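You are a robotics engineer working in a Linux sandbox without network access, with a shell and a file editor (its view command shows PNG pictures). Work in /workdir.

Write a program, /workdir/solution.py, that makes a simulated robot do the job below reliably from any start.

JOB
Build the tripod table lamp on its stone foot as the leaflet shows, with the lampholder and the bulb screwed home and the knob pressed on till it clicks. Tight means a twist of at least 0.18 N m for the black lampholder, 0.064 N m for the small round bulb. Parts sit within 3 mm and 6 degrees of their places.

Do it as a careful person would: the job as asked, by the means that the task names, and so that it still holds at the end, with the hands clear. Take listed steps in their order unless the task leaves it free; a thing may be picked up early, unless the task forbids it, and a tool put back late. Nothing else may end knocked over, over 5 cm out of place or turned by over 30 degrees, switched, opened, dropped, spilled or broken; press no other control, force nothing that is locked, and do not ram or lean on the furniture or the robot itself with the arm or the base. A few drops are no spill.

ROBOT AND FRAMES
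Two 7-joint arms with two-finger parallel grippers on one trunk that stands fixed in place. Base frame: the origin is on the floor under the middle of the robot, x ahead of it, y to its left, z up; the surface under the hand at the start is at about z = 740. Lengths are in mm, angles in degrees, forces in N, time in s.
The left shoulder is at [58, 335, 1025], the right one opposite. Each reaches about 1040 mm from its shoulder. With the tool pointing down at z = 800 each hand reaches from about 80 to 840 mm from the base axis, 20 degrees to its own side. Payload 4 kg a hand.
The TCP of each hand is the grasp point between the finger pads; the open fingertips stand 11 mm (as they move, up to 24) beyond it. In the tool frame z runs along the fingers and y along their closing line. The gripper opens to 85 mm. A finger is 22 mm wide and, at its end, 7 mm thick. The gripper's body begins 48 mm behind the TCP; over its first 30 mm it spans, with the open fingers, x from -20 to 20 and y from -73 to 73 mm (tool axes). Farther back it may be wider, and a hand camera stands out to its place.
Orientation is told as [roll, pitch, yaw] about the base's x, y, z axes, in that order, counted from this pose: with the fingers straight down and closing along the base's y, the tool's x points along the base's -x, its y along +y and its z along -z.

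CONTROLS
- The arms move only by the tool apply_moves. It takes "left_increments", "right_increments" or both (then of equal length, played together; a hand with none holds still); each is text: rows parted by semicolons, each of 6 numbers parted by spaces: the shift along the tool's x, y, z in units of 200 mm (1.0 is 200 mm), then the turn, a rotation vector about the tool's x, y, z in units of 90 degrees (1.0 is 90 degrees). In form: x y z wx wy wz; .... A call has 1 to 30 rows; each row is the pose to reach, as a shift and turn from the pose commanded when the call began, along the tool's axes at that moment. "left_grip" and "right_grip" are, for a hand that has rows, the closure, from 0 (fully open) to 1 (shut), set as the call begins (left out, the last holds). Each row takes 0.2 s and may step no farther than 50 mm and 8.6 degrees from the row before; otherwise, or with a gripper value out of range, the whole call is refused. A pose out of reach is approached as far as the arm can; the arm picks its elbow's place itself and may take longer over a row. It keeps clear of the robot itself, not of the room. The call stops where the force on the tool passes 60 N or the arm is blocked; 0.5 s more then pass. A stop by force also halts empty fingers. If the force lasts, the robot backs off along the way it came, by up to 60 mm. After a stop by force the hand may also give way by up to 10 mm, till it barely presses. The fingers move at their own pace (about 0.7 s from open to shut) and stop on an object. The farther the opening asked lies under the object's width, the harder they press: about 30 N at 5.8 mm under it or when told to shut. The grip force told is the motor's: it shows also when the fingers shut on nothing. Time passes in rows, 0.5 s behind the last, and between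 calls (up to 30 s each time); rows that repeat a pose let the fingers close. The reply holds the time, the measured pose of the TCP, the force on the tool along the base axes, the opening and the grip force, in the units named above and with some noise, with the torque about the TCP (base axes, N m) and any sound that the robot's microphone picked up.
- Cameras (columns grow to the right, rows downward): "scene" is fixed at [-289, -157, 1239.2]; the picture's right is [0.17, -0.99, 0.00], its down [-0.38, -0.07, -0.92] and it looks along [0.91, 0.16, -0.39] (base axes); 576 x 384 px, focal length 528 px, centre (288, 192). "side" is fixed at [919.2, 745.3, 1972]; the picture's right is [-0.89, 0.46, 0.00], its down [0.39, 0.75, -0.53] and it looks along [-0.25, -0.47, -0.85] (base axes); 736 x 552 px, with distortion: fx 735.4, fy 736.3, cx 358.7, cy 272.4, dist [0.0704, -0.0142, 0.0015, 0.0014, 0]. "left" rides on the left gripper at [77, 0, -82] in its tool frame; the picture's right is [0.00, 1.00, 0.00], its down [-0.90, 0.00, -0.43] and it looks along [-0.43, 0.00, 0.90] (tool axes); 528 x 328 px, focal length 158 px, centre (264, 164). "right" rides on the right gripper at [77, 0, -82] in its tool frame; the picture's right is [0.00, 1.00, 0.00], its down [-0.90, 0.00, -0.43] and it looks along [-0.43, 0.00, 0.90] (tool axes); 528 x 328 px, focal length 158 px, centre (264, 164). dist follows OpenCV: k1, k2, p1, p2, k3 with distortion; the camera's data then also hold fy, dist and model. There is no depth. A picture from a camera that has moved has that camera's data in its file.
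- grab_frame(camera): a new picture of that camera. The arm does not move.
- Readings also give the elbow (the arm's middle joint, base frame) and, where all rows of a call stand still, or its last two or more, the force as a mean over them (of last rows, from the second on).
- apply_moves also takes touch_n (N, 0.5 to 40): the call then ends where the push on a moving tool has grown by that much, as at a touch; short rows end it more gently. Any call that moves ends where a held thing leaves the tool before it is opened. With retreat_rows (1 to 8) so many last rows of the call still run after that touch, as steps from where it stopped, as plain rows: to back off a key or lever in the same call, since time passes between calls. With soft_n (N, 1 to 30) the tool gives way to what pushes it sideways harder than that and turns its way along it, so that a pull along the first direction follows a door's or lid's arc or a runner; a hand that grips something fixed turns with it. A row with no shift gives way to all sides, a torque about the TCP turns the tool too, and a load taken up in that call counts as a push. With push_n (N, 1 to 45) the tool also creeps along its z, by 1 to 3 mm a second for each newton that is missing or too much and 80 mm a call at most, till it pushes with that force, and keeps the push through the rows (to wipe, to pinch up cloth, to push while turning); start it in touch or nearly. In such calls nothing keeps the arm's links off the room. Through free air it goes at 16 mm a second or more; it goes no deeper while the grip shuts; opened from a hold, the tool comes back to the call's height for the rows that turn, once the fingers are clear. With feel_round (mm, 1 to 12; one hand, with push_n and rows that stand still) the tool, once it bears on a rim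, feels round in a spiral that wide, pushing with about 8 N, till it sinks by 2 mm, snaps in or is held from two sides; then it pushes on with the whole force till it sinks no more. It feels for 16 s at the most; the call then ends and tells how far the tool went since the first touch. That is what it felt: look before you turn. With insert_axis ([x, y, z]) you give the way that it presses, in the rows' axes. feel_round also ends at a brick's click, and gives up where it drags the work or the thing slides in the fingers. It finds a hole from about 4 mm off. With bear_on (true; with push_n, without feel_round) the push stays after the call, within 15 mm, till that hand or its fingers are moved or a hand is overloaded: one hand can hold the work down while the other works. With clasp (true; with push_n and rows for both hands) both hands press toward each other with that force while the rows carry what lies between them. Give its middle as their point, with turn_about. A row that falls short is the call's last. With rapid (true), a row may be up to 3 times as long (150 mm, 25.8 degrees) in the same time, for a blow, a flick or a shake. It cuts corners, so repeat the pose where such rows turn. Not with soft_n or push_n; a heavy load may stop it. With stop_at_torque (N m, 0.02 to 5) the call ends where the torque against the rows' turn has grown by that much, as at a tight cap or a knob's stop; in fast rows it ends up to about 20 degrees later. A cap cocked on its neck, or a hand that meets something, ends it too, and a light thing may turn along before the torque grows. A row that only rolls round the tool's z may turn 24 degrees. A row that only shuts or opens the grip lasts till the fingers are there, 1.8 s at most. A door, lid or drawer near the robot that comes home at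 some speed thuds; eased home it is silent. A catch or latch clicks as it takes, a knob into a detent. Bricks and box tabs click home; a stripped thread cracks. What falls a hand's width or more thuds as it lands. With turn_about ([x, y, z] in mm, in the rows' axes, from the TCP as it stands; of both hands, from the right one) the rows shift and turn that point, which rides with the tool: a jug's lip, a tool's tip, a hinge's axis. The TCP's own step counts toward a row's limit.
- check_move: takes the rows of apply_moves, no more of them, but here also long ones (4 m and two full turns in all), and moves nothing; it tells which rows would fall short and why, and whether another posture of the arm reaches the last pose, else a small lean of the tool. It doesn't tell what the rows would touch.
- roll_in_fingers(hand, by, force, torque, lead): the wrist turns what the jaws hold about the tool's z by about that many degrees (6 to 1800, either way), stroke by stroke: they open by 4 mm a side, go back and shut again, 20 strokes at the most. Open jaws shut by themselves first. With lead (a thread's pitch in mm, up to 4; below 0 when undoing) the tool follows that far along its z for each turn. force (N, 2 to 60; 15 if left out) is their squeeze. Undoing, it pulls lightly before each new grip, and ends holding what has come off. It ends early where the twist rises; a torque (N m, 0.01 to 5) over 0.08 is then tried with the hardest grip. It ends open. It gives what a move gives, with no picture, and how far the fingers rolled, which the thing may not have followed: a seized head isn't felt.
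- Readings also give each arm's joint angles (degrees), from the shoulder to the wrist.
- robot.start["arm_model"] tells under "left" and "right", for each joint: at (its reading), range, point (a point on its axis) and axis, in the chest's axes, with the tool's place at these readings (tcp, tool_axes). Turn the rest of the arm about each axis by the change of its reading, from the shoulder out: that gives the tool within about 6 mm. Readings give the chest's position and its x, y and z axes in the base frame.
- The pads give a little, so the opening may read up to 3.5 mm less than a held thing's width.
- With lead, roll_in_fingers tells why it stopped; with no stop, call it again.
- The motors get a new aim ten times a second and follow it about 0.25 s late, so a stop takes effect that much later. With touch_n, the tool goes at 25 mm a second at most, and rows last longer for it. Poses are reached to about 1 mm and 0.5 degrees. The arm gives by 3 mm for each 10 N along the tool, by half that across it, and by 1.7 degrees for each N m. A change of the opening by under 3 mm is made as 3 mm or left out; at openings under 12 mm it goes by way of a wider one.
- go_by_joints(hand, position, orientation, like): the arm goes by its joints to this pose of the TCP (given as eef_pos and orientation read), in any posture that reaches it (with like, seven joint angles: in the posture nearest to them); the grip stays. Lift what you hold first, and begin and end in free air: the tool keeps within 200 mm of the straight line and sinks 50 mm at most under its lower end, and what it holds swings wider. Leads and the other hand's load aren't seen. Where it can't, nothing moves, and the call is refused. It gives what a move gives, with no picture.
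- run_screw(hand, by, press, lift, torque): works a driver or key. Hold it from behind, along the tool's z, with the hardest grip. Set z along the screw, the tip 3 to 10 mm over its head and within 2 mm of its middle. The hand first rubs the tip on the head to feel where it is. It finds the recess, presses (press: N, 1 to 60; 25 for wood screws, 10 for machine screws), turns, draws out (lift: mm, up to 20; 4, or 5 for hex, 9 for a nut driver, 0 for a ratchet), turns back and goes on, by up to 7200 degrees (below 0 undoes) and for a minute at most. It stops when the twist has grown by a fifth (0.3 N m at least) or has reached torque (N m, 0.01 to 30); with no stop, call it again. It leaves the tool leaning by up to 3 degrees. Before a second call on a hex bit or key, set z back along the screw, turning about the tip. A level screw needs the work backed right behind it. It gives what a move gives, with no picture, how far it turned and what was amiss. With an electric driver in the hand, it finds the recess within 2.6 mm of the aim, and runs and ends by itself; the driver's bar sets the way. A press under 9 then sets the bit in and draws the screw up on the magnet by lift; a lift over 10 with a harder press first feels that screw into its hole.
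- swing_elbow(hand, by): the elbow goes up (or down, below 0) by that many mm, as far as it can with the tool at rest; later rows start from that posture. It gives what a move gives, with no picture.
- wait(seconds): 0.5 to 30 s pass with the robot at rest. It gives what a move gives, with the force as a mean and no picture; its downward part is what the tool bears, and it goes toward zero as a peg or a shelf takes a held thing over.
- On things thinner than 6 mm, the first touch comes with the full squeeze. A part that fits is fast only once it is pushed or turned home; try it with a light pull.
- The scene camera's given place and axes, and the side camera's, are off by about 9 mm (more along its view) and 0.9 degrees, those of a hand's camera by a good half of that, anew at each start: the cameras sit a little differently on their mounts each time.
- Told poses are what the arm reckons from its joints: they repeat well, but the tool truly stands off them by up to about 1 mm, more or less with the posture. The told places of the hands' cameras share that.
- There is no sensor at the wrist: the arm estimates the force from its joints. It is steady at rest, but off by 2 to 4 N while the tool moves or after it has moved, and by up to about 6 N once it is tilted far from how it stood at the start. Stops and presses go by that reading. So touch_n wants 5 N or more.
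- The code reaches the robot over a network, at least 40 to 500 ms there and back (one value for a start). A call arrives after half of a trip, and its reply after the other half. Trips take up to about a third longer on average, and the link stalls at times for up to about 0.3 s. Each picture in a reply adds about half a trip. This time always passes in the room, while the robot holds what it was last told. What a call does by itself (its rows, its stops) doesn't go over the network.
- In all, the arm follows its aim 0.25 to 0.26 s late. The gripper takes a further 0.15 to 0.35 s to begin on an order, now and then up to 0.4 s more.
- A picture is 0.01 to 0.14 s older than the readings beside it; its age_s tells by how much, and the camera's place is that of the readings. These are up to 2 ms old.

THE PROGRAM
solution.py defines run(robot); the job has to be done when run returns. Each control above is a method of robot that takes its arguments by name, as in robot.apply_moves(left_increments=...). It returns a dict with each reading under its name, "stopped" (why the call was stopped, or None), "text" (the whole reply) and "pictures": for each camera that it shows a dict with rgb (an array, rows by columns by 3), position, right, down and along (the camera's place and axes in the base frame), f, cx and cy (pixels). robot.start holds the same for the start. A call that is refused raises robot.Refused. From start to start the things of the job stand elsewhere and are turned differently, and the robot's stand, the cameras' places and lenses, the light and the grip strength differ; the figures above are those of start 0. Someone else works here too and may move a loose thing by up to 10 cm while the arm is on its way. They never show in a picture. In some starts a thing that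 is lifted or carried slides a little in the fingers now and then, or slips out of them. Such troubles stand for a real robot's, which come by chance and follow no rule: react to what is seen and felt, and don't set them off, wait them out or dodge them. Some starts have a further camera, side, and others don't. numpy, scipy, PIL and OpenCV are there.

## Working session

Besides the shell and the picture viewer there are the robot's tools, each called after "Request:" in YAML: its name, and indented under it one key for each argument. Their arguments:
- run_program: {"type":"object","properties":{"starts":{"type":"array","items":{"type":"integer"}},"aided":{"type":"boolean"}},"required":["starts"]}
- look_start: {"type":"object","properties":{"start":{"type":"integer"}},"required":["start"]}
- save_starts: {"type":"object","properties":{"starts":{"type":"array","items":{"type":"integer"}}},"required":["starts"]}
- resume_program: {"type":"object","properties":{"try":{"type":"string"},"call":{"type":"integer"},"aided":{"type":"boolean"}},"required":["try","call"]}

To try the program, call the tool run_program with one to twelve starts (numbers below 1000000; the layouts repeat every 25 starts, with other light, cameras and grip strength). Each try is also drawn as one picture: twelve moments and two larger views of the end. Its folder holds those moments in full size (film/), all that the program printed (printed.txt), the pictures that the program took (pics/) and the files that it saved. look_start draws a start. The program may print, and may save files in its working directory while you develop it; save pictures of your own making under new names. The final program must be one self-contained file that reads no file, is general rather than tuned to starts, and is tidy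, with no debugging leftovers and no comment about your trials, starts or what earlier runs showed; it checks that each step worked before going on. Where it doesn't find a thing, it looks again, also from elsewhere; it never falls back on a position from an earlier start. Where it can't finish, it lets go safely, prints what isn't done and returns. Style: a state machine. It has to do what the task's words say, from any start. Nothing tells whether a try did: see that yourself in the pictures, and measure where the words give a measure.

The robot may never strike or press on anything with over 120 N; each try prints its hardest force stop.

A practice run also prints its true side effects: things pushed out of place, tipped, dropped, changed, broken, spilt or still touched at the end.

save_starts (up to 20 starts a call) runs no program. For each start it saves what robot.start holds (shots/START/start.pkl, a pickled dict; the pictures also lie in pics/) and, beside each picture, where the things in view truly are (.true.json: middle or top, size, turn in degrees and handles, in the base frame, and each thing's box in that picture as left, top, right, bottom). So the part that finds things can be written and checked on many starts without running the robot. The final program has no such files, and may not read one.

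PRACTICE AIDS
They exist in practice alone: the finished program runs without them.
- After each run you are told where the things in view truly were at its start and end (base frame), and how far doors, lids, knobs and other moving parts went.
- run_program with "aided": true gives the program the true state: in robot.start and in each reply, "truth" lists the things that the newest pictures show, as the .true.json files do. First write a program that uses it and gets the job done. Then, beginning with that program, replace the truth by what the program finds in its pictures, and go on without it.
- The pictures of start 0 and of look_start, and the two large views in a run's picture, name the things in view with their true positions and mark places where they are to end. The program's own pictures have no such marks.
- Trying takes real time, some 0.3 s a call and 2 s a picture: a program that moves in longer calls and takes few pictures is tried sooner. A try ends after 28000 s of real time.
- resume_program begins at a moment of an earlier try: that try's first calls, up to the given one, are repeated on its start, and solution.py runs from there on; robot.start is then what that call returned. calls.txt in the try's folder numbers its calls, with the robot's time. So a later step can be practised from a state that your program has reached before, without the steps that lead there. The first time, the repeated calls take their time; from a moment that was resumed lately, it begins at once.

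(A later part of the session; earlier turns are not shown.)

View /workdir/tmp/m.png

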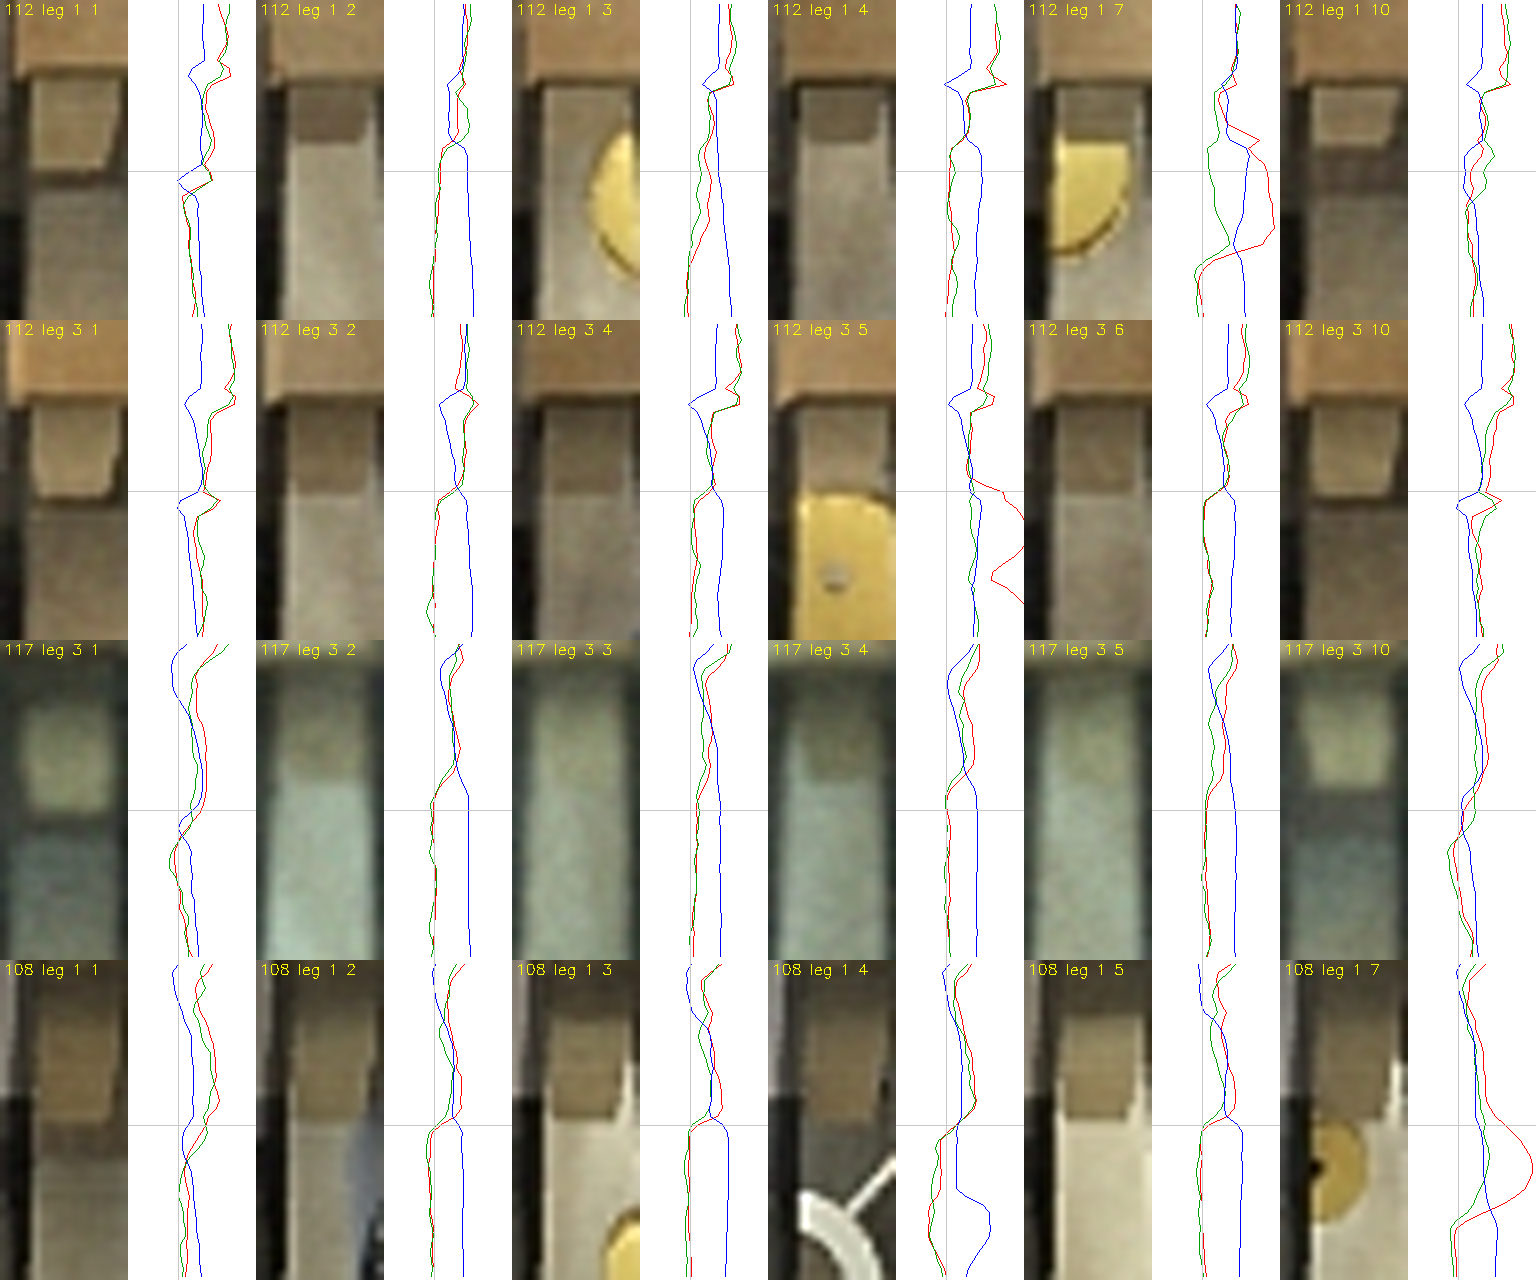

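```bash
cd /workdir && wc -l src/* && cat src/a_base.py src/b_shapes.py
```

```text
  118 src/a_base.py
  348 src/b_shapes.py
  374 src/c_vision.py
  165 src/d_arm.py
  140 src/e_scene.py
  307 src/f_hands.py
  206 src/g_bench.py
  156 src/h_fitting.py
  140 src/i_job.py
 1954 total
"""Builds the tripod table lamp with two arms and their hand cameras.

Lengths are in mm, angles in degrees, forces in N; places are in the base frame.
A tool pose is (position, azimuth, tilt) with a level closing line: the azimuth is
that of the camera's side of the hand, and a tilt above 0 leans the fingers that way.
"""
import collections
import copy
import itertools
import re

import cv2
import numpy as np
from scipy.spatial import ConvexHull
from scipy.spatial.transform import Rotation

UP = np.array([0.0, 0.0, 1.0])
EYE = np.eye(3)
TABLE_Z = 740.0


class Trouble(Exception):
    """A step could not be done as planned."""


class Dropped(Trouble):
    """What was held has left the fingers."""


def wrap(angle):
    return (angle + 180.0) % 360.0 - 180.0


def heading(angle):
    a = np.radians(angle)
    return np.array([np.cos(a), np.sin(a), 0.0])


def bearing(vector):
    return float(np.degrees(np.arctan2(vector[1], vector[0])))


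def norm(vector):
    return float(np.linalg.norm(vector))


def unit(vector):
    return vector / (np.linalg.norm(vector, axis=-1, keepdims=True) + 1e-12)


def turn(rotvec):
    return cv2.Rodrigues(np.radians(np.asarray(rotvec, float)))[0]


def turn_of(matrix):
    return Rotation.from_matrix(matrix).as_rotvec(degrees=True)


def tool_axes(azimuth, tilt):
    c, s = np.cos(np.radians(tilt)), np.sin(np.radians(tilt))
    x, z = heading(azimuth) * c + UP * s, heading(azimuth) * s - UP * c
    return np.column_stack([x, np.cross(z, x), z])


class Frame:
    """A rigid placement: origin p and axes R."""

    def __init__(self, p=(0, 0, 0), R=EYE):
        self.p, self.R = np.array(p, float), np.array(R, float)

    def out(self, points):
        return np.asarray(points, float) @ self.R.T + self.p

    def into(self, points):
        return (np.asarray(points, float) - self.p) @ self.R

    def __mul__(self, other):
        return Frame(self.out(other.p), self.R @ other.R)

    def inverse(self):
        return Frame(-self.p @ self.R, self.R.T)

    def shifted(self, shift):
        return Frame(self.p + shift, self.R)

    @property
    def yaw(self):
        return bearing(self.R[:, 0])

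    @property
    def lean(self):
        return float(np.degrees(np.arccos(np.clip(self.R[2, 2], -1, 1))))


def standing(x, y, z, yaw=0.0):
    return Frame((x, y, z), turn((0, 0, yaw)))


def spun(frame, angle):
    return frame * standing(0, 0, 0, angle)


class Pose(Frame):
    """A tool pose with a level closing line."""

    def __init__(self, p, azimuth, tilt):
        super().__init__(p, tool_axes(azimuth, tilt))
        self.azimuth, self.tilt = float(azimuth), float(tilt)

    def shifted(self, shift):
        return Pose(self.p + shift, self.azimuth, self.tilt)

    def at_height(self, z):
        return Pose((self.p[0], self.p[1], z), self.azimuth, self.tilt)

    def toward(self, other, share):
        return Pose(self.p + (other.p - self.p) * share, self.azimuth + (other.azimuth - self.azimuth) * share,
                    self.tilt + (other.tilt - self.tilt) * share)


# ---------------------------------------------------------------- shapes

ANY = np.zeros(3)
BRIGHT = unit(np.array([1.0, 1.0, 1.0]))
DARK = -BRIGHT
YELLOW = unit(np.array([0.6, 0.2, -0.8]))


def circle(radius, z, count, centre=(0.0, 0.0)):
    a = (np.arange(count) + 0.5) * 2 * np.pi / count
    return np.column_stack([centre[0] + radius * np.cos(a), centre[1] + radius * np.sin(a), np.full(count, float(z))])


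def grid(xs, ys, zs):
    return np.array(list(itertools.product(xs, ys, zs)), float)


def between(a, b, count, margin=0.12):
    a, b = np.asarray(a, float), np.asarray(b, float)
    return a + (b - a) * np.linspace(margin, 1 - margin, count)[:, None]


class Solid:
    """A convex body, for hiding and clearance tests."""

    def __init__(self, corners):
        hull = ConvexHull(corners)
        self.corners = hull.points[hull.vertices]
        self.triangles = hull.points[hull.simplices]
        self.planes = np.unique(np.round(hull.equations, 4), axis=0)
        self.middle = self.corners.mean(axis=0)
        self.extent = np.linalg.norm(self.corners - self.middle, axis=1).max()

    def moved(self, frame):
        solid = copy.copy(self)
        solid.corners, solid.triangles, solid.middle = frame.out(self.corners), frame.out(self.triangles), frame.out(self.middle)
        normals = self.planes[:, :3] @ frame.R.T
        solid.planes = np.column_stack([normals, self.planes[:, 3] - normals @ frame.p])
        return solid

    def distance(self, points):
        return (points @ self.planes[:, :3].T + self.planes[:, 3]).max(axis=-1)

    def hides(self, points, eye, margin):
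        start = points @ self.planes[:, :3].T + self.planes[:, 3] - margin
        rate = (eye - points) @ self.planes[:, :3].T
        cross = -start / np.where(np.abs(rate) < 1e-9, 1e-9, rate)
        return np.where(rate < 0, cross, 0).max(axis=1).clip(0) < np.where(rate >= 0, cross, 1).min(axis=1).clip(None, 1)

    def skin(self, spacing):
        points = []
        for a, b, c in self.triangles:
            n = int(np.ceil(max(norm(b - a), norm(c - a), norm(c - b)) / spacing))
            i, j = np.mgrid[:n + 1, :n + 1].reshape(2, -1) / n
            points.append((a + i[:, None] * (b - a) + j[:, None] * (c - a))[i + j < 1.001])
        points = np.vstack([self.corners] + points)
        return points[np.unique(np.round(points / (spacing * 0.7)), axis=0, return_index=True)[1]]


def drum(radius, low, high, centre=(0.0, 0.0)):
    return Solid(np.vstack([circle(radius, low, 16, centre), circle(radius, high, 16, centre)]))


def slab(outline, half_width):
    """An (x, z) outline drawn out to both sides in y."""
    return Solid([(x, y, z) for x, z in outline for y in (-half_width, half_width)])


class Shape:
    """What a thing looks like: its edges, patches of colour and solids, about the middle of its underside.

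    An edge is a function of the eye's place that gives points, their tangents, the way out of the
    thing, and the step in colour from outside to inside where that is known.
    """

    def __init__(self, radius, height):
        self.radius, self.height = radius, height
        self.edges, self.patches, self.solids = [], [], []
        self.cloud = np.zeros((0, 3))

    def solid(self, solid, spacing=5.0):
        self.solids.append(solid)
        self.cloud = np.vstack([self.cloud, solid.skin(spacing)])
        return self

    def patch(self, colour, points, weight=1.0):
        """Points that have this colour, or with a weight below 0 that have not."""
        self.patches.append((colour, np.asarray(points, float), weight))
        return self

    def rim(self, radius, z, step=ANY, faces=1, hole=False, centre=(0.0, 0.0), weight=1.0):
        points = circle(radius, z, int(np.clip(radius * 1.6, 12, 56)), centre)
        radial = unit(points - (*centre, z))

        def edge(eye):
            seen = np.full(len(points), (eye[2] - z) * faces > 0)
            if not hole:
                toward = np.sum(unit(eye - points) * radial, axis=1)
                seen = seen & ((toward < 0.04) | (toward > 0.25)) if faces > 0 else toward > 0.04
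            return points[seen], np.cross(UP, radial[seen]), radial[seen], step
        self.edges.append((edge, weight))
        return self

    def bore(self, radius, low, high):
        """The lower end of a bore, as far as it shows through the upper."""
        points = circle(radius, low, 40)
        radial = unit(points - UP * low)

        def edge(eye):
            through = points + (eye - points) * (high - low) / max(eye[2] - low, 1)
            seen = (np.hypot(through[:, 0], through[:, 1]) < radius - 1) & (eye[2] > high)
            return points[seen], np.cross(UP, radial[seen]), radial[seen], ANY
        self.edges.append((edge, 1.0))
        return self

    def wall(self, radius, low, high, step=ANY, centre=(0.0, 0.0), weight=1.0):
        heights = between([0, 0, low], [0, 0, high], int(np.clip((high - low) / 4, 3, 14)))

        def edge(eye):
            to_eye = eye[:2] - centre
            steep = norm(to_eye) < max(1.5 * radius, 0.15 * abs(eye[2] - high))
            half = np.degrees(np.arccos(min(1.0, radius / (norm(to_eye) + 1e-9))))
            out = np.repeat([heading(bearing(to_eye) + s * half) for s in (-1, 1)], len(heights), axis=0)
            points = np.tile(heights, (2, 1)) + out * radius + (*centre, 0)
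            seen = np.full(len(out), not steep)
            return points[seen], np.tile(UP, (seen.sum(), 1)), out[seen], step
        self.edges.append((edge, weight))
        return self

    def ball(self, radius, z, step=ANY, squash=1.0, within=(-1e3, 1e3), weight=1.0):
        scale = np.array([1, 1, squash])

        def edge(eye):
            to_eye = (eye - UP * z) / scale
            along, share = unit(to_eye), min(0.9, radius / norm(to_eye))
            a = unit(np.cross(along, (0.6, 0.8, 0.001)))
            out = circle(1, 0, 32) @ np.array([a, np.cross(along, a), along])
            points = (out * np.sqrt(1 - share ** 2) + along * share) * radius * scale + UP * z
            seen = (points[:, 2] > within[0]) & (points[:, 2] < within[1])
            return points[seen], unit(np.cross(along, out) * scale)[seen], out[seen], step
        self.edges.append((edge, weight))
        return self

    def line(self, a, b, faces, step=ANY, count=None, outline=False, weight=1.0):
        """A straight edge between two faces, given by their normals; with outline, only as part of the outline."""
        a, b, faces = np.array(a, float), np.array(b, float), np.array(faces, float)
        points = between(a, b, count or int(np.clip(norm(b - a) / 5, 2, 12)), max(0.1, min(0.3, 3 / norm(b - a))))

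        def edge(eye):
            facing = unit(eye - points.mean(axis=0)) @ faces.T
            seen = facing.max() > 0.05 and not (outline and facing.min() > 0.0)
            n = len(points) * bool(seen)
            return points[:n], np.tile(unit(b - a), (n, 1)), np.tile(unit(faces.sum(axis=0)), (n, 1)), step
        self.edges.append((edge, weight))
        return self

    def oblong(self, frame, half_x, half_y, step=ANY, count=None, weight=1.0):
        corners = frame.out([(half_x, half_y, 0), (-half_x, half_y, 0), (-half_x, -half_y, 0), (half_x, -half_y, 0)])
        for a, b in zip(corners, np.roll(corners, -1, axis=0)):
            out = unit((a + b) / 2 - frame.p)
            self.line(a, b, [out + 0.01 * UP, 0.02 * out + 0.1 * UP], step, count, weight=weight)
        return self

    def include(self, other, frame, colours=1.0):
        """Takes in another shape that stands at this frame."""
        def moved(edge):
            def moved_edge(eye):
                points, tangents, outward, step = edge(frame.into(eye))
                return frame.out(points), tangents @ frame.R.T, outward @ frame.R.T, step
            return moved_edge
        self.edges = self.edges + [(moved(edge), weight) for edge, weight in other.edges]
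        self.patches += [(colour, frame.out(points), weight * colours) for colour, points, weight in other.patches if colours]
        self.solids += [solid.moved(frame) for solid in other.solids]
        return self

    def outline(self, eye):
        found = [(*edge(eye), weight) for edge, weight in self.edges]
        found = [(p, t, o, np.tile(s, (len(p), 1)), np.full(len(p), w)) for p, t, o, s, w in found]
        return [np.concatenate(column) for column in zip(*found)]


FOOT_TOP, ROD_TOP, ROD_RADIUS = 22.0, 170.0, 4.0
SOCKET_OUT, SOCKET_DEPTH, SOCKET_ANGLES = 51.0, 14.0, (60.0, 180.0, 300.0)
SHAFT_OUT, SHAFT_TOP = 46.0, 34.0
BOARD_TOP, RACK_TOP = 18.0, 22.0
LEG_HALF = 5.0
LEG_OUTLINE = np.array([(6, 0), (6, 18), (-35, 99), (-35, 114), (-47, 114), (-47, 98), (-6, 17), (-6, 0)], float)
LEG_CORNERS = np.insert(LEG_OUTLINE, 1, 0, axis=1)
LEG_SIDES = np.roll(LEG_CORNERS, -1, axis=0) - LEG_CORNERS
LEG_NORMALS = unit(np.cross((0, 1, 0), LEG_SIDES))
RING_RADIUS = 31.0
RACK_SLOTS = {"leg %d" % (i + 1): Frame((20.8, y, 7.8), turn((0, -2.87, 0))) for i, y in enumerate((-42, 0, 42))}
BOARD_SLOTS = {"bulb": Frame((60, 32, 6)), "holder": Frame((0, 32, BOARD_TOP)), "cover": Frame((-60, 32, BOARD_TOP)),
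               "knob": Frame((60, -32, BOARD_TOP)), "sleeve": Frame((0, -32, BOARD_TOP)), "bead": Frame((-60, -32, BOARD_TOP))}
TRAYS = {"rack": RACK_SLOTS, "board": BOARD_SLOTS}


def foot_shape():
    s = Shape(70, ROD_TOP).rim(69.5, FOOT_TOP - 2, weight=0.25).rim(69.8, 1.8, faces=-1, weight=0.25).wall(3.66, 30, 150, YELLOW)
    s.wall(3.9, 157, 168)
    for angle in SOCKET_ANGLES:
        s.oblong(standing(*heading(angle)[:2] * SOCKET_OUT, FOOT_TOP, angle), 6.1, 5.1, DARK, 3, 2.0)
    s.patch("stone", np.vstack([circle(63, FOOT_TOP, 16), circle(32, FOOT_TOP, 8)]))
    s.patch("stone", circle(82, 8, 16), -1)
    return s.solid(drum(70, 0, FOOT_TOP), 8).solid(drum(ROD_RADIUS, FOOT_TOP, ROD_TOP), 4)


def leg_shape():
    s = Shape(6, 114)
    for k in range(1, 6):
        a, side, normal = LEG_CORNERS[k], LEG_SIDES[k], LEG_NORMALS[k]
        for y in (np.array([0, -1.0, 0]), np.array([0, 1.0, 0])):
            s.line(a + y * LEG_HALF, a + side + y * LEG_HALF, [normal, y], count=3 if k == 3 else None, outline=k != 3)
        if k in (3, 4):
            s.line(a - (0, LEG_HALF, 0), a + (0, LEG_HALF, 0), LEG_NORMALS[[k - 1, k]], count=4, weight=0.5)
    s.patch("oak", between((0, 0, 18), (-41, 0, 98), 8))
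    s.patch("oak", np.vstack([between((0, y, 18), (-41, y, 98), 4) for y in (-21, 21)]), -0.5)
    for piece in ((0, 1, 6, 7), (1, 2, 5, 6), (2, 3, 4, 5)):
        s.solid(slab(LEG_OUTLINE[list(piece)], LEG_HALF), 4)
    return s


def tray_shape(half_x, half_y, top):
    s = Shape(np.hypot(half_x, half_y), top).oblong(standing(0, 0, top), half_x, half_y)
    for weight, out in ((1, -8), (-1, 12)):
        x, y = half_x + out, half_y + out
        s.patch("wood", np.vstack([grid(np.linspace(-x, x, 5), (-y, y), [top]), grid((-x, x), (-y / 2, 0, y / 2), [top])]), weight)
    return s.solid(Solid(grid((-half_x, half_x), (-half_y, half_y), (0, top))), 8)


def round_shape(radius, height, colour, step=ANY):
    s = Shape(radius, height).rim(radius, height, step).rim(radius, 0.5, faces=-1).wall(radius, 0, height)
    s.patch(colour, circle(radius + 7, height / 2, 12), -0.7)
    return s.solid(drum(radius, 0, height), 4 if radius < 25 else 6)


def shade_shape():
    s = Shape(75, 95).rim(74.6, 94.2, weight=0.4).rim(RING_RADIUS, 93, BRIGHT, hole=True).rim(19.8, 93, DARK, hole=True)
    s.patch("white", circle(25.5, 93, 12), 0.5).patch("navy", circle(71, 85, 20)).patch("navy", circle(105, 45, 20), -0.5)
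    s.patch("white", circle(48, 93, 12), -0.3)
    for angle in SOCKET_ANGLES:
        for side in (-1, 1):
            ends = standing(0, 0, 0, angle).out([(x, 1.5 * side, 91.5) for x in (33, 73)])
            s.line(*ends, [heading(angle + 90 * side) + UP, heading(angle + 90 * side) - 0.5 * UP], BRIGHT, weight=0.5)
    for angle in range(0, 360, 20):
        s.solid(Solid([heading(angle + a) * r + UP * z for a in (0, 20) for r in (73, 75.5) for z in (0, 95)]), 8)
    return s.solid(drum(RING_RADIUS, 82, 93), 8)


def leaflet_shape():
    """The leaflet stands on its lower edge, along y, and leans back toward -x."""
    def face(along, up):
        return np.array([(-u * 0.5, a, u * 0.866) for a in along for u in up])
    s = Shape(230, 265)
    s.patch("white", np.vstack([face(np.linspace(-200, 200, 11), [9]), face((-200, 200), (50, 100, 150, 200, 250))]))
    s.patch("white", np.vstack([grid([14], np.linspace(-200, 200, 11), [0]), face((-226, 226), (15, 50, 100))]), -1)
    s.line((0, -210, 0), (0, 210, 0), [(1, 0, 0.5), (1, 0, -0.5)], BRIGHT)
    for y in (-1, 1):
        s.line((0, 210 * y, 0), (-152, 210 * y, 264), [(0.87, 0, 0.5), (-0.87, y, -0.5)], BRIGHT)
    return s.solid(slab([(0, 0), (-153, 265), (-193, 0)], 210), 12)


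def make_shapes():
    shapes = {"foot": foot_shape(), "leg": leg_shape(), "shade": shade_shape(), "leaflet": leaflet_shape(),
              "board": tray_shape(90, 62.5, BOARD_TOP), "rack": tray_shape(42.5, 62.5, RACK_TOP)}
    shapes["collar"] = round_shape(20.2, 15.8, "brass").rim(4.6, 15.2, DARK, hole=True, weight=3).patch("brass", circle(13, 16, 12))
    shapes["collar"].patch("brass", circle(0.5, 16, 2), -0.2)
    shapes["cup"] = round_shape(30.9, 12.1, "brass").rim(4.8, 1.8, -YELLOW, hole=True, weight=4).patch("brass", circle(26, 11, 16))
    shapes["cup"].patch("brass", circle(13, 3, 6), 0.3)
    shapes["tube"] = Shape(28, 92).rim(28, 91.7, BRIGHT).rim(25, 91.7, DARK, hole=True).wall(28, 5, 92).rim(28, 0, faces=-1)
    shapes["tube"].bore(25, 0, 92)
    shapes["tube"].patch("white", circle(26.3, 92, 20)).patch("white", circle(16, 92, 8), -0.4)
    shapes["tube"].patch("opal", circle(12, 50, 8), 0.5).patch("opal", circle(70, 45, 12), -0.5).solid(drum(28, 0, 92), 6)
    shapes["knob"] = round_shape(10.9, 14.2, "black", DARK).patch("black", circle(5, 16, 6))
    shapes["holder"] = round_shape(12.7, 34, "black").patch("black", np.vstack([circle(10, 34, 8), circle(4, 15, 4)]))
    shapes["sleeve"] = round_shape(7.2, 15.7, "brass").rim(4.5, 16, DARK, hole=True).patch("brass", circle(6, 15, 8))
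    shapes["cover"] = round_shape(16.5, 32, "cream", BRIGHT).rim(13.7, 32, DARK, hole=True).patch("cream", circle(15, 32, 12))
    shapes["bead"] = Shape(13, 16).ball(12.9, 8.4, ANY, 0.75, (0, 16)).rim(4.5, 16, DARK, hole=True)
    shapes["bead"].patch("walnut", circle(9, 14, 10)).patch("walnut", circle(19, 8, 12), -0.7).solid(drum(13, 0, 16), 4)
    shapes["bulb"] = Shape(20, 67).ball(20, 47, BRIGHT, 1.0, (36, 70)).patch("white", circle(11, 50, 10))
    shapes["bulb"].patch("white", circle(31, 47, 12), -0.7).solid(drum(7, 0, 28), 4)
    shapes["bulb"].solid(Solid(np.vstack([circle(r, z, 14) for r, z in ((8, 22), (18, 38), (20, 47), (17, 58), (7, 66))])), 4)
    shapes["shaft"] = Shape(3, 12).rim(3, SHAFT_TOP, centre=(SHAFT_OUT, 0)).wall(3, FOOT_TOP, SHAFT_TOP, centre=(SHAFT_OUT, 0))
    return shapes


def held_edges():
    """Edges that show only while a part is in the fingers."""
    more = {name: Shape(0, 0).bore(*bore) for name, bore in
            (("cover", (13.7, 0, 32)), ("bead", (4.5, 0, 16)), ("sleeve", (4.5, 0, 16)), ("shade", (73.5, 0, 95)))}
    more["bulb"], more["leg"] = Shape(0, 0).rim(6.6, 1.5, faces=-1), Shape(0, 0)
    for k in (0, 1, 5, 7):
        corner, across = LEG_CORNERS[k], (0, LEG_HALF, 0)
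        more["leg"].line(corner - across, corner + across, LEG_NORMALS[[k - 1, k]], ANY if k == 5 else YELLOW, 5, outline=True)
    return more


SHAPES, HELD_EDGES = make_shapes(), held_edges()


# ---------------------------------------------------------------- the hand

PAD_HALF, PAD_LENGTH, PAD_THICK = 11.0, 37.5, 7.0
CAMERA_MOUNT = Frame((77, 0, -81.5), np.array([[0, 1, 0], [-0.9026, 0, -0.4305], [-0.4305, 0, 0.9026]]).T)
HAND_BODY = [Solid(grid((-20, 20), (-40, 40), (-80, -50))), drum(42, -140, -78), drum(52, -360, -140),
             Solid(grid((48, 108), (-25, 25), (-122, -70))), Solid(grid((-60, 95), (-48, 48), (-200, -120)))]
HANDS = {}


def finger_tip(opening):
    """How far the fingertips stand beyond the TCP."""
    return 10.8 + 0.94 * (np.sqrt(57.1 ** 2 - (opening / 2 - 4.9) ** 2) - 43.0)


def finger_solids(opening):
    key = int(round(opening))
    if key not in HANDS:
        y, tip, shut = key / 2, finger_tip(key), 1 - key / 85
        pieces = [(PAD_HALF, [(y, tip), (y + PAD_THICK, tip), (y + PAD_THICK, tip - 40), (y, tip - 40)]),
                  (8.5, [(y + 6, tip - 4), (y + 13, tip - 9), (y + 16, tip - 40), (y + 6, tip - 40)]),
                  (14.0, [(y + 1.5, tip - 38), (y + 15, tip - 36), (y + 32, tip - 46), (y + 32, tip - 58), (y + 1.5, tip - 52)]),
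                  (19.5, [(y + 1.5, tip - 52), (y + 30, tip - 52), (70 - 7 * shut, -88 + 26 * shut), (40, -95), (7, -78)])]
        HANDS[key] = [Solid([(x, side * a, b) for a, b in outline for x in (-half, half)])
                      for half, outline in pieces for side in (-1, 1)]
    return HANDS[key]


def pads_shape(opening):
    """The edges of the finger pads that stand out against the table."""
    s, tip = Shape(0, 0), finger_tip(opening)
    for side in (-1, 1):
        inner = side * opening / 2
        s.line((PAD_HALF, inner, tip), (-PAD_HALF, inner, tip), [(0, -side, 0), (0, 0, 1)], DARK, 6)
        s.line((-PAD_HALF, inner, tip), (-PAD_HALF, inner, tip - PAD_LENGTH), [(0, -side, 0), (-1, 0, 0)], DARK, 8)
    return s


def hand_solids(opening):
    return finger_solids(opening) + HAND_BODY


def hand_skin(opening):
    key = ("skin", int(round(opening / 5)) * 5)
    if key not in HANDS:
        HANDS[key] = np.vstack([s.skin(8) for s in finger_solids(key[1])] + [s.skin(18) for s in HAND_BODY])
    return HANDS[key]
```

```bash
cd /workdir && cat src/c_vision.py
```

```text
# ---------------------------------------------------------------- seeing

def band(values, low, high, soft):
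    return np.clip(np.minimum(values - low, high - values) / soft + 0.5, 0, 1)


# Each colour is a range of lightness, redness and yellowness: logarithms, counted from the table's wood.
COLOURS = {
    "table": ((-0.55, 0.4), (-0.04, 0.04), (-0.08, 0.12)),
    "stone": ((-0.5, 0.3), (-0.14, -0.02), (-0.27, -0.09)),
    "wood": ((-0.85, -0.24), (0.005, 0.11), (-0.07, 0.11)),
    "oak": ((-0.9, 0.25), (0.04, 0.2), (0.09, 0.42)),
    "brass": ((-1.2, 1.0), (-0.1, 0.3), (0.24, 2.0)),
    "navy": ((-3.0, -0.35), (-0.4, 0.0), (-2.0, -0.21)),
    "white": ((-0.08, 1.0), (-0.13, 0.02), (-0.3, -0.07)),
    "opal": ((-1.0, 1.0), (-0.13, 0.0), (-0.28, -0.07)),
    "black": ((-4.0, -0.35), (-0.2, 0.01), (-0.4, -0.08)),
    "cream": ((-0.22, 0.6), (-0.08, 0.04), (-0.13, 0.1)),
    "walnut": ((-1.3, -0.1), (0.11, 0.5), (0.03, 0.33)),
}


class Thing:
    """A thing of the job and where it was last seen."""

    def __init__(self, name, frame, shape=None, members=()):
        self.name, self.frame, self.members = name, frame, {name, *members}
        self.kind = name.split()[0]
        self.shape = shape or SHAPES[self.kind]

    def at(self, frame):
        return Thing(self.name, frame, self.shape, self.members)

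    @property
    def cloud(self):
        return self.frame.out(self.shape.cloud)


class Mount:
    """How a hand's camera truly sits on its tool, and how far its focal length is off."""

    def __init__(self):
        self.offset = np.zeros(7)
        self.known = self.fitted = False

    @property
    def frame(self):
        return CAMERA_MOUNT * Frame(self.offset[:3], turn(self.offset[3:6]))


# Points on a thing's edges: their normals in the picture, how far along these an edge was found, and how strong it is.
Edges = collections.namedtuple("Edges", "points normals shift strength weight step")


class View:
    """A picture of a hand's camera, with the tool's pose and what it held at that time."""

    def __init__(self, picture, mount, tool, opening, load=None):
        self.mount, self.tool, self.opening, self.loads = mount, tool, opening, [load] if load else []
        self.focal, self.centre = picture["f"], np.array([picture["cx"], picture["cy"]]) - 0.5
        self.image = cv2.GaussianBlur(np.asarray(picture["rgb"], np.float32), (0, 0), 0.6)
        self.size = np.array(self.image.shape[1::-1])
        self.maps = {}
        self.tones = self.relative_tones()

    def relative_tones(self):
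        logs = np.log(self.image + 4)
        tones = np.dstack([logs.mean(axis=2), logs[..., 0] - logs[..., 1], logs[..., :2].mean(axis=2) - logs[..., 2]])
        upper = tones[:self.size[1] * 3 // 5].reshape(-1, 3)
        lit = upper[upper[:, 0] > np.percentile(upper[:, 0], 35)]
        wooden = lit[lit[:, 2] > np.percentile(lit[:, 2], 90) - 0.12]
        return tones - np.median(wooden, axis=0) + (0.05, 0, 0)

    @property
    def camera(self):
        return self.tool * self.mount.frame

    def project(self, points):
        """Pixels and depths of points in the base frame."""
        local = self.camera.into(points)
        depth = local[..., 2]
        return local[..., :2] / np.maximum(depth, 3)[..., None] * (self.focal + self.mount.offset[6]) + self.centre, depth

    def inside(self, pixels, depth, border=3):
        return np.all((pixels > border) & (pixels < self.size - 1 - border), axis=-1) & (depth > 25)

    def rgb_at(self, pixels):
        return cv2.remap(self.image, pixels.astype(np.float32), None, cv2.INTER_CUBIC, borderMode=cv2.BORDER_REPLICATE)

    def colour(self, name):
        if name not in self.maps:
            bands = [band(self.tones[..., i], *COLOURS[name][i], soft) for i, soft in enumerate((0.2, 0.04, 0.06))]
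            self.maps[name] = np.prod(bands, axis=0)
            if name == "brass":
                self.maps[name] = np.maximum(self.maps[name], band(self.tones[..., 0], 0.42, 2, 0.1) * (self.tones[..., 2] > -0.12))
        return self.maps[name]

    def clear(self):
        """Where the picture is not covered by the hand or its load."""
        if "clear" not in self.maps:
            mask = np.ones(self.image.shape[:2], np.uint8)
            bodies = [self.tool.out(solid.corners) for solid in finger_solids(self.opening) + HAND_BODY[:1]]
            for corners in bodies + [load.frame.out(solid.corners) for load in self.loads for solid in load.shape.solids]:
                pixels = self.project(corners)[0].clip(-3000, 3000)
                cv2.fillConvexPoly(mask, cv2.convexHull(pixels.astype(np.int32)), 0)
            self.maps["clear"] = cv2.erode(mask, np.ones((3, 3), np.uint8), iterations=2 if self.mount.known else 7)
        return self.maps["clear"]

    def sample(self, name, points):
        """The share of a colour at these points, and whether they are in view."""
        pixels, depth = self.project(points)
        u, v = np.moveaxis(np.round(pixels.clip(0, self.size - 1)).astype(int), -1, 0)
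        return self.colour(name)[v, u], self.inside(pixels, depth) & (self.clear()[v, u] > 0)

    def hidden(self, points, others):
        eye = self.camera.p
        hidden = np.zeros(len(points), bool)
        for solid in finger_solids(self.opening) + HAND_BODY[:1]:
            hidden |= solid.hides(self.tool.into(points), self.tool.into(eye), 1.5 if self.mount.known else 5)
        for other in others:
            local, local_eye = other.frame.into(points), other.frame.into(eye)
            rays = unit(local - local_eye)
            for solid in other.shape.solids:
                near = np.linalg.norm(np.cross(rays, solid.middle - local_eye), axis=1) < solid.extent + 2
                if near.any():
                    hidden[near] |= solid.hides(local[near], local_eye, 1.0) & (solid.distance(local[near]) > 1.2)
        return hidden

    def edges(self, thing, reach, others=()):
        """Looks for a thing's edges near where they should be."""
        frame = thing.frame
        points, tangents, outward, steps, weights = thing.shape.outline(frame.into(self.camera.p))
        points, tangents, outward = frame.out(points), tangents @ frame.R.T, outward @ frame.R.T
        pixels, depth = self.project(points)
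        along = self.project(points + tangents * 0.5)[0] - pixels
        keep = self.inside(pixels, depth) & (np.linalg.norm(along, axis=1) > 0.1 * self.focal / np.maximum(depth, 1))
        if thing.name != "pads":
            keep &= ~self.hidden(points, [thing] + [other for other in [*others, *self.loads] if other.name not in thing.members])
        if not keep.any():
            return Edges(points[keep], pixels[keep], depth[keep], depth[keep], weights[keep], steps[keep])
        points, pixels, along, outward, steps = points[keep], pixels[keep], unit(along[keep]), outward[keep], steps[keep]
        normals = along[:, ::-1] * (1, -1)
        normals *= np.where(np.sum((self.project(points + outward * 0.5)[0] - pixels) * normals, axis=1) < 0, -1, 1)[:, None]
        offsets = np.arange(-reach - 1, reach + 1.01, 0.25)
        profile = 0
        for slide in (-0.7, 0, 0.7):
            profile = profile + self.rgb_at(pixels[:, None] + normals[:, None] * offsets[:, None] + along[:, None] * slide) / 3
        change, offsets = profile[:, :-4] - profile[:, 4:], offsets[2:-2]
        size = np.linalg.norm(change, axis=2)
        agree = np.einsum("nkc,nc->nk", change, steps) / (size + 1e-6)
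        size = size * np.where(steps.any(axis=1)[:, None], np.clip(0.3 + 2 * agree, 0.15, 1), 1)
        peaks = (size[:, 1:-1] >= size[:, 2:]) & (size[:, 1:-1] > size[:, :-2])
        merit = peaks * size[:, 1:-1] ** 0.7 * np.exp(-0.5 * (offsets[1:-1] / reach) ** 2)
        rows, best = np.arange(len(points)), merit.argmax(axis=1) + 1
        before, peak, after = size[rows, best - 1], size[rows, best], size[rows, best + 1]
        shift = offsets[best] + 0.125 * (before - after) / np.minimum(before - 2 * peak + after, -1e-6)
        found = merit.max(axis=1) > 0
        return Edges(points, normals, np.where(found, shift, 0), np.where(found, peak, 0), weights[keep], steps)

    def pulls(self, points, normals):
        """How far each edge moves along its normal in the picture for a shift of its point, and for the focal length."""
        camera = self.camera
        local = camera.into(points)
        across = np.sum(local[:, :2] * normals, axis=1) / local[:, 2]
        return (np.column_stack([normals, -across]) * (self.focal / local[:, 2:])) @ camera.R.T, across


ON_TABLE = (30, 30, 0, 0, 0, 0)
MOUNT_SPREAD = np.array([3.5, 3.5, 7, 0.5, 0.5, 0.5, 0.8])
EDGE_NOISE = 0.45


def fit(views, freedom, reaches, others=(), axes=EYE, mounts=(), pivot=None):
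    """Moves things until their edges lie on those in the pictures.

    freedom maps each thing to the spread of its shift along, and turn about, the given axes.
    The mounts that are named are adjusted too, and then the finger pads count as well.
    """
    things, mounts = list(freedom), list(mounts)
    spread = np.concatenate([np.array(freedom[t], float) for t in things] + [MOUNT_SPREAD for _ in mounts]
                            + [np.full(3, 0.35 if mounts else 0.0) for _ in views])
    state = np.zeros(len(spread))
    first_mount, first_view = 6 * len(things), 6 * len(things) + 7 * len(mounts)
    for k, mount in enumerate(mounts):
        state[first_mount + 7 * k:first_mount + 7 * k + 7] = mount.offset
    centres = [t.frame.p.copy() if pivot is None else t.frame.out(pivot) for t in things]
    free = spread > 0
    for reach in reaches:
        blocks, misses, weights = [], [], []
        for v, view in enumerate(views):
            pads = [Thing("pads", view.tool, pads_shape(view.opening))] if view.mount in mounts and view.opening > 40 else []
            for k, thing in enumerate(things + pads):
                points, normals, shift, strength, trust, _ = view.edges(thing, reach, others)
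                pull, across = view.pulls(points, normals)
                block = np.zeros((len(points), len(spread)))
                if k < len(things):
                    block[:, 6 * k:6 * k + 6] = np.hstack([pull @ axes, np.radians(np.cross(points - centres[k], pull)) @ axes])
                    block[:, first_view + 3 * v:first_view + 3 * v + 3] = -pull
                    shift = shift + pull @ state[first_view + 3 * v:first_view + 3 * v + 3]
                if view.mount in mounts:
                    camera, m = view.camera, first_mount + 7 * mounts.index(view.mount)
                    swing = np.radians(np.cross(points - camera.p, pull))
                    block[:, m:m + 7] = np.column_stack([-pull @ camera.R, -swing @ camera.R, across])
                blocks.append(block)
                misses.append(shift)
                weights.append(trust * np.clip((strength - 2) / 14, 0, 1) / EDGE_NOISE ** 2)
        if not blocks:
            return
        block, miss, weight = np.vstack(blocks)[:, free], np.concatenate(misses), np.concatenate(weights)
        move, prior = np.zeros(free.sum()), 1 / spread[free] ** 2
        for _ in range(6):
            robust = weight / (1 + ((miss - block @ move) / max(0.35, reach / 4)) ** 2)
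            move = np.linalg.solve(block.T @ (block * robust[:, None]) + np.diag(prior), block.T @ (robust * miss) - prior * state[free])
        step = np.zeros(len(spread))
        step[free] = move
        state += step
        for k, thing in enumerate(things):
            shift, spin = axes @ step[6 * k:6 * k + 3], turn(axes @ step[6 * k + 3:6 * k + 6])
            thing.frame = Frame(centres[k] + shift + spin @ (thing.frame.p - centres[k]), spin @ thing.frame.R)
            centres[k] = centres[k] + shift
        for k, mount in enumerate(mounts):
            mount.offset = state[first_mount + 7 * k:first_mount + 7 * k + 7].copy()


def seat_camera(views):
    """A first fit of one camera's mount: to the fingers, which alone stay the same in all its pictures."""
    view = copy.copy(views[0])
    view.image = np.percentile([v.image for v in views], 60, axis=0).astype(np.float32)
    tries = []
    for along in (0, -9, 9):
        view.mount.offset = np.r_[0, 0, along, np.zeros(4)]
        fit([view], {}, (12, 8, 5, 3, 2), mounts=[view.mount])
        tries.append((support([view], Thing("pads", view.tool, pads_shape(view.opening)))[0], view.mount.offset))
    view.mount.offset = max(tries, key=lambda entry: entry[0])[1]
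    view.mount.known = True


def support(views, thing, others=(), slack=1.0):
    """The share of a thing's edges that the pictures show where they should be, and how many were in view."""
    hits = []
    for view in views:
        edges = view.edges(thing, slack + 0.5, others)
        hits.append((np.abs(edges.shift) < slack) * np.clip((edges.strength - 4) / 5, 0, 1))
    hits = np.concatenate(hits)
    return (float(hits.mean()) if len(hits) else 0.0), len(hits)


SLIDES = grid(np.arange(-6, 6.1, 0.5), np.arange(-8, 12.1), np.arange(-10, 10.1))
SLIDE_SPREAD = np.array([2.5, 4.0, 4.0])


def swung(points, angles):
    """The points turned about y by each of these angles."""
    c, s, (x, y, z) = np.cos(np.radians(angles)), np.sin(np.radians(angles)), np.moveaxis(points, -1, 0)
    return np.stack(np.broadcast_arrays(x * c + z * s, y, z * c - x * s), axis=-1)


class Imprint:
    """The edges of a held part just as the hand's own camera first saw them, to tell later how it has slid.

    A slide is a shift along the tool's x and z, and a turn about its closing line.
    """

    def __init__(self, view, load):
        self.shape = copy.copy(load.shape).include(HELD_EDGES.get(load.kind, Shape(0, 0)), Frame())
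        edges = view.edges(Thing(load.name, load.frame, self.shape), 2.0)
        pull, sure = view.pulls(edges.points, edges.normals)[0], np.clip((edges.strength - 4) / 6, 0, 1)
        self.points = load.frame.into(edges.points + pull * (sure * edges.shift / np.sum(pull ** 2, axis=1))[:, None])
        self.normals, self.yellow = edges.normals, edges.step @ YELLOW > 0.9
        self.weights = np.where(self.yellow, 4.0, 0.4 + 0.6 * sure)

    def scores(self, view, hold, slides, touch):
        shifts, angles = np.insert(slides[:, None, :2], 1, 0, axis=2), slides[:, 2:]
        pixels = view.project(view.tool.out(swung(hold.out(self.points), angles) + shifts))[0]
        rgb = np.array([view.rgb_at(pixels + self.normals * k) for k in (-1.5, -0.5, 0.5, 1.5)])
        inner, edge, outer = np.linalg.norm(np.diff(rgb, axis=0), axis=-1)
        centred = np.exp(-0.8 * ((outer - inner) / (edge + 3)) ** 2) * np.clip(2 * edge / (inner + outer + 1e-3), 0, 1) ** 2
        evidence = centred * edge / (edge + 8)
        eyes = hold.into(swung(view.mount.frame.p - shifts, -angles))[:, 0]
        for k in np.flatnonzero(self.yellow):
            yellowness = np.log((rgb[::3, :, k, :2].mean(axis=-1) + 4) / (rgb[::3, :, k, 2] + 4))
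            evidence[:, k] *= np.clip((yellowness[0] - yellowness[1]) / 0.06, 0, 1)
            evidence[:, k] *= ~self.shape.solids[-1].hides(eyes, self.points[k], 1.0)
        scores = 40 * evidence @ self.weights / self.weights.sum() - 0.5 * np.sum((slides / SLIDE_SPREAD) ** 2, axis=1)
        if touch:
            misses = touch[0].out(swung(hold.p, angles) + shifts)[:, 0, 2] - touch[1]
            scores -= np.minimum(0.5 * (misses / 1.2) ** 2, 4.5)
        return scores

    def slide(self, view, hold, touch=None):
        """The likeliest slide from this hold, and by how much it beats none. A touch is a tool pose and the part's height in it."""
        best = np.zeros(3)
        for steps in (SLIDES, *(grid(*[np.linspace(-size, size, 9)] * 3) for size in (1.1, 0.4))):
            scores = self.scores(view, hold, best + steps, touch)
            best = best + steps[scores.argmax()]
        return Frame((best[0], 0, best[1]), turn((0, best[2], 0))), scores.max() - self.scores(view, hold, np.zeros((1, 3)), touch)[0]


def likeness(views, shape, places, axes=EYE, patches=None):
    """How well the colours in the pictures agree with the shape standing at each of these places."""
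    score, scale = np.zeros(len(places)), 0.0
    for colour, points, weight in patches or shape.patches:
        at = places[:, None] + points @ axes.T
        total, count = np.zeros(len(places)), np.zeros(len(places))
        for view in views:
            share, seen = view.sample(colour, at)
            trust = seen * np.minimum(1.0, 400 / np.linalg.norm(places - view.camera.p, axis=1))[:, None] ** 3
            total += (share * trust).sum(axis=1)
            count += trust.sum(axis=1)
        score += weight * total / (count + 0.12 * len(points))
        scale += max(weight, 0)
    return score / scale


def scan(views, shape, places, turns, count=3):
    """The likeliest frames of a shape among these places and turns, by colour."""
    rough_patches = [(colour, points[::max(1, len(points) // 4)], weight) for colour, points, weight in shape.patches[:2]]
    found = []
    for axes in turns:
        rough = likeness(views, shape, places, axes, rough_patches)
        likely = places[np.argsort(-rough)[:300 + 3000 // len(turns)]]
        scores = likeness(views, shape, likely, axes)
        found += [(scores[i], likely[i], axes) for i in np.argsort(-scores)[:200]]
    best = []
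    for _, place, axes in sorted(found, key=lambda entry: -entry[0]):
        if all(norm(place - other.p) > 0.5 * max(shape.radius, 15) for other in best):
            best.append(Frame(place, axes))
            if len(best) == count:
                break
    return best


def yaws(angles):
    return [turn((0, 0, angle)) for angle in angles]


def lightness(views, points):
    """The mean lightness that the pictures show at these points."""
    total, count = 0.0, 1e-6
    for view in views:
        pixels, depth = view.project(points)
        u, v = np.moveaxis(np.round(pixels.clip(0, view.size - 1)).astype(int), -1, 0)
        trust = view.inside(pixels, depth) * view.clear()[v, u] / np.maximum(depth, 100) ** 2 * 1e5
        total, count = total + view.tones[v, u, 0] * trust, count + trust
    return total / count


# The three marks that tell how a round thing is turned: their radii, their height, and whether they are light or dark.
MARKS = {"foot": ((48, 51, 54), FOOT_TOP, -1), "shade": (range(38, 70, 5), 91.5, 1)}


def turn_by_marks(views, thing, radii, z, sign):
    """Turns a thing so that its three marks lie where the pictures are lightest (sign 1) or darkest (sign -1)."""
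    angles = np.arange(-60, 60, 1.5)
    marks = np.array([[heading(angle + mark) * r + UP * z for mark in SOCKET_ANGLES for r in radii] for angle in angles])
    thing.frame = spun(thing.frame, angles[np.argmax(sign * lightness(views, thing.frame.out(marks)).mean(axis=1))])


def turn_by_shaft(views, foot):
    """Turns the foot by thirds till its shaft is where the pictures show one; tells whether that was plain to see."""
    frames = [spun(foot.frame, angle) for angle in (0, 120, 240)]
    strengths = [np.concatenate([view.edges(Thing("shaft", frame), 1.5, [foot]).strength for view in views]) for frame in frames]
    marks = np.array([np.median(strength) if len(strength) else 0.0 for strength in strengths])
    foot.frame = frames[marks.argmax()]
    log("shaft", marks)  #dbg
    return marks.max() > 1.8 * np.median(marks) + 1


def area(centre, half, spacing, z):
    steps = np.arange(-(half // spacing), half // spacing + 1) * spacing
    x, y = np.meshgrid(centre[0] + steps, centre[1] + steps)
    return np.column_stack([x.ravel(), y.ravel(), np.full(x.size, float(z))])
```

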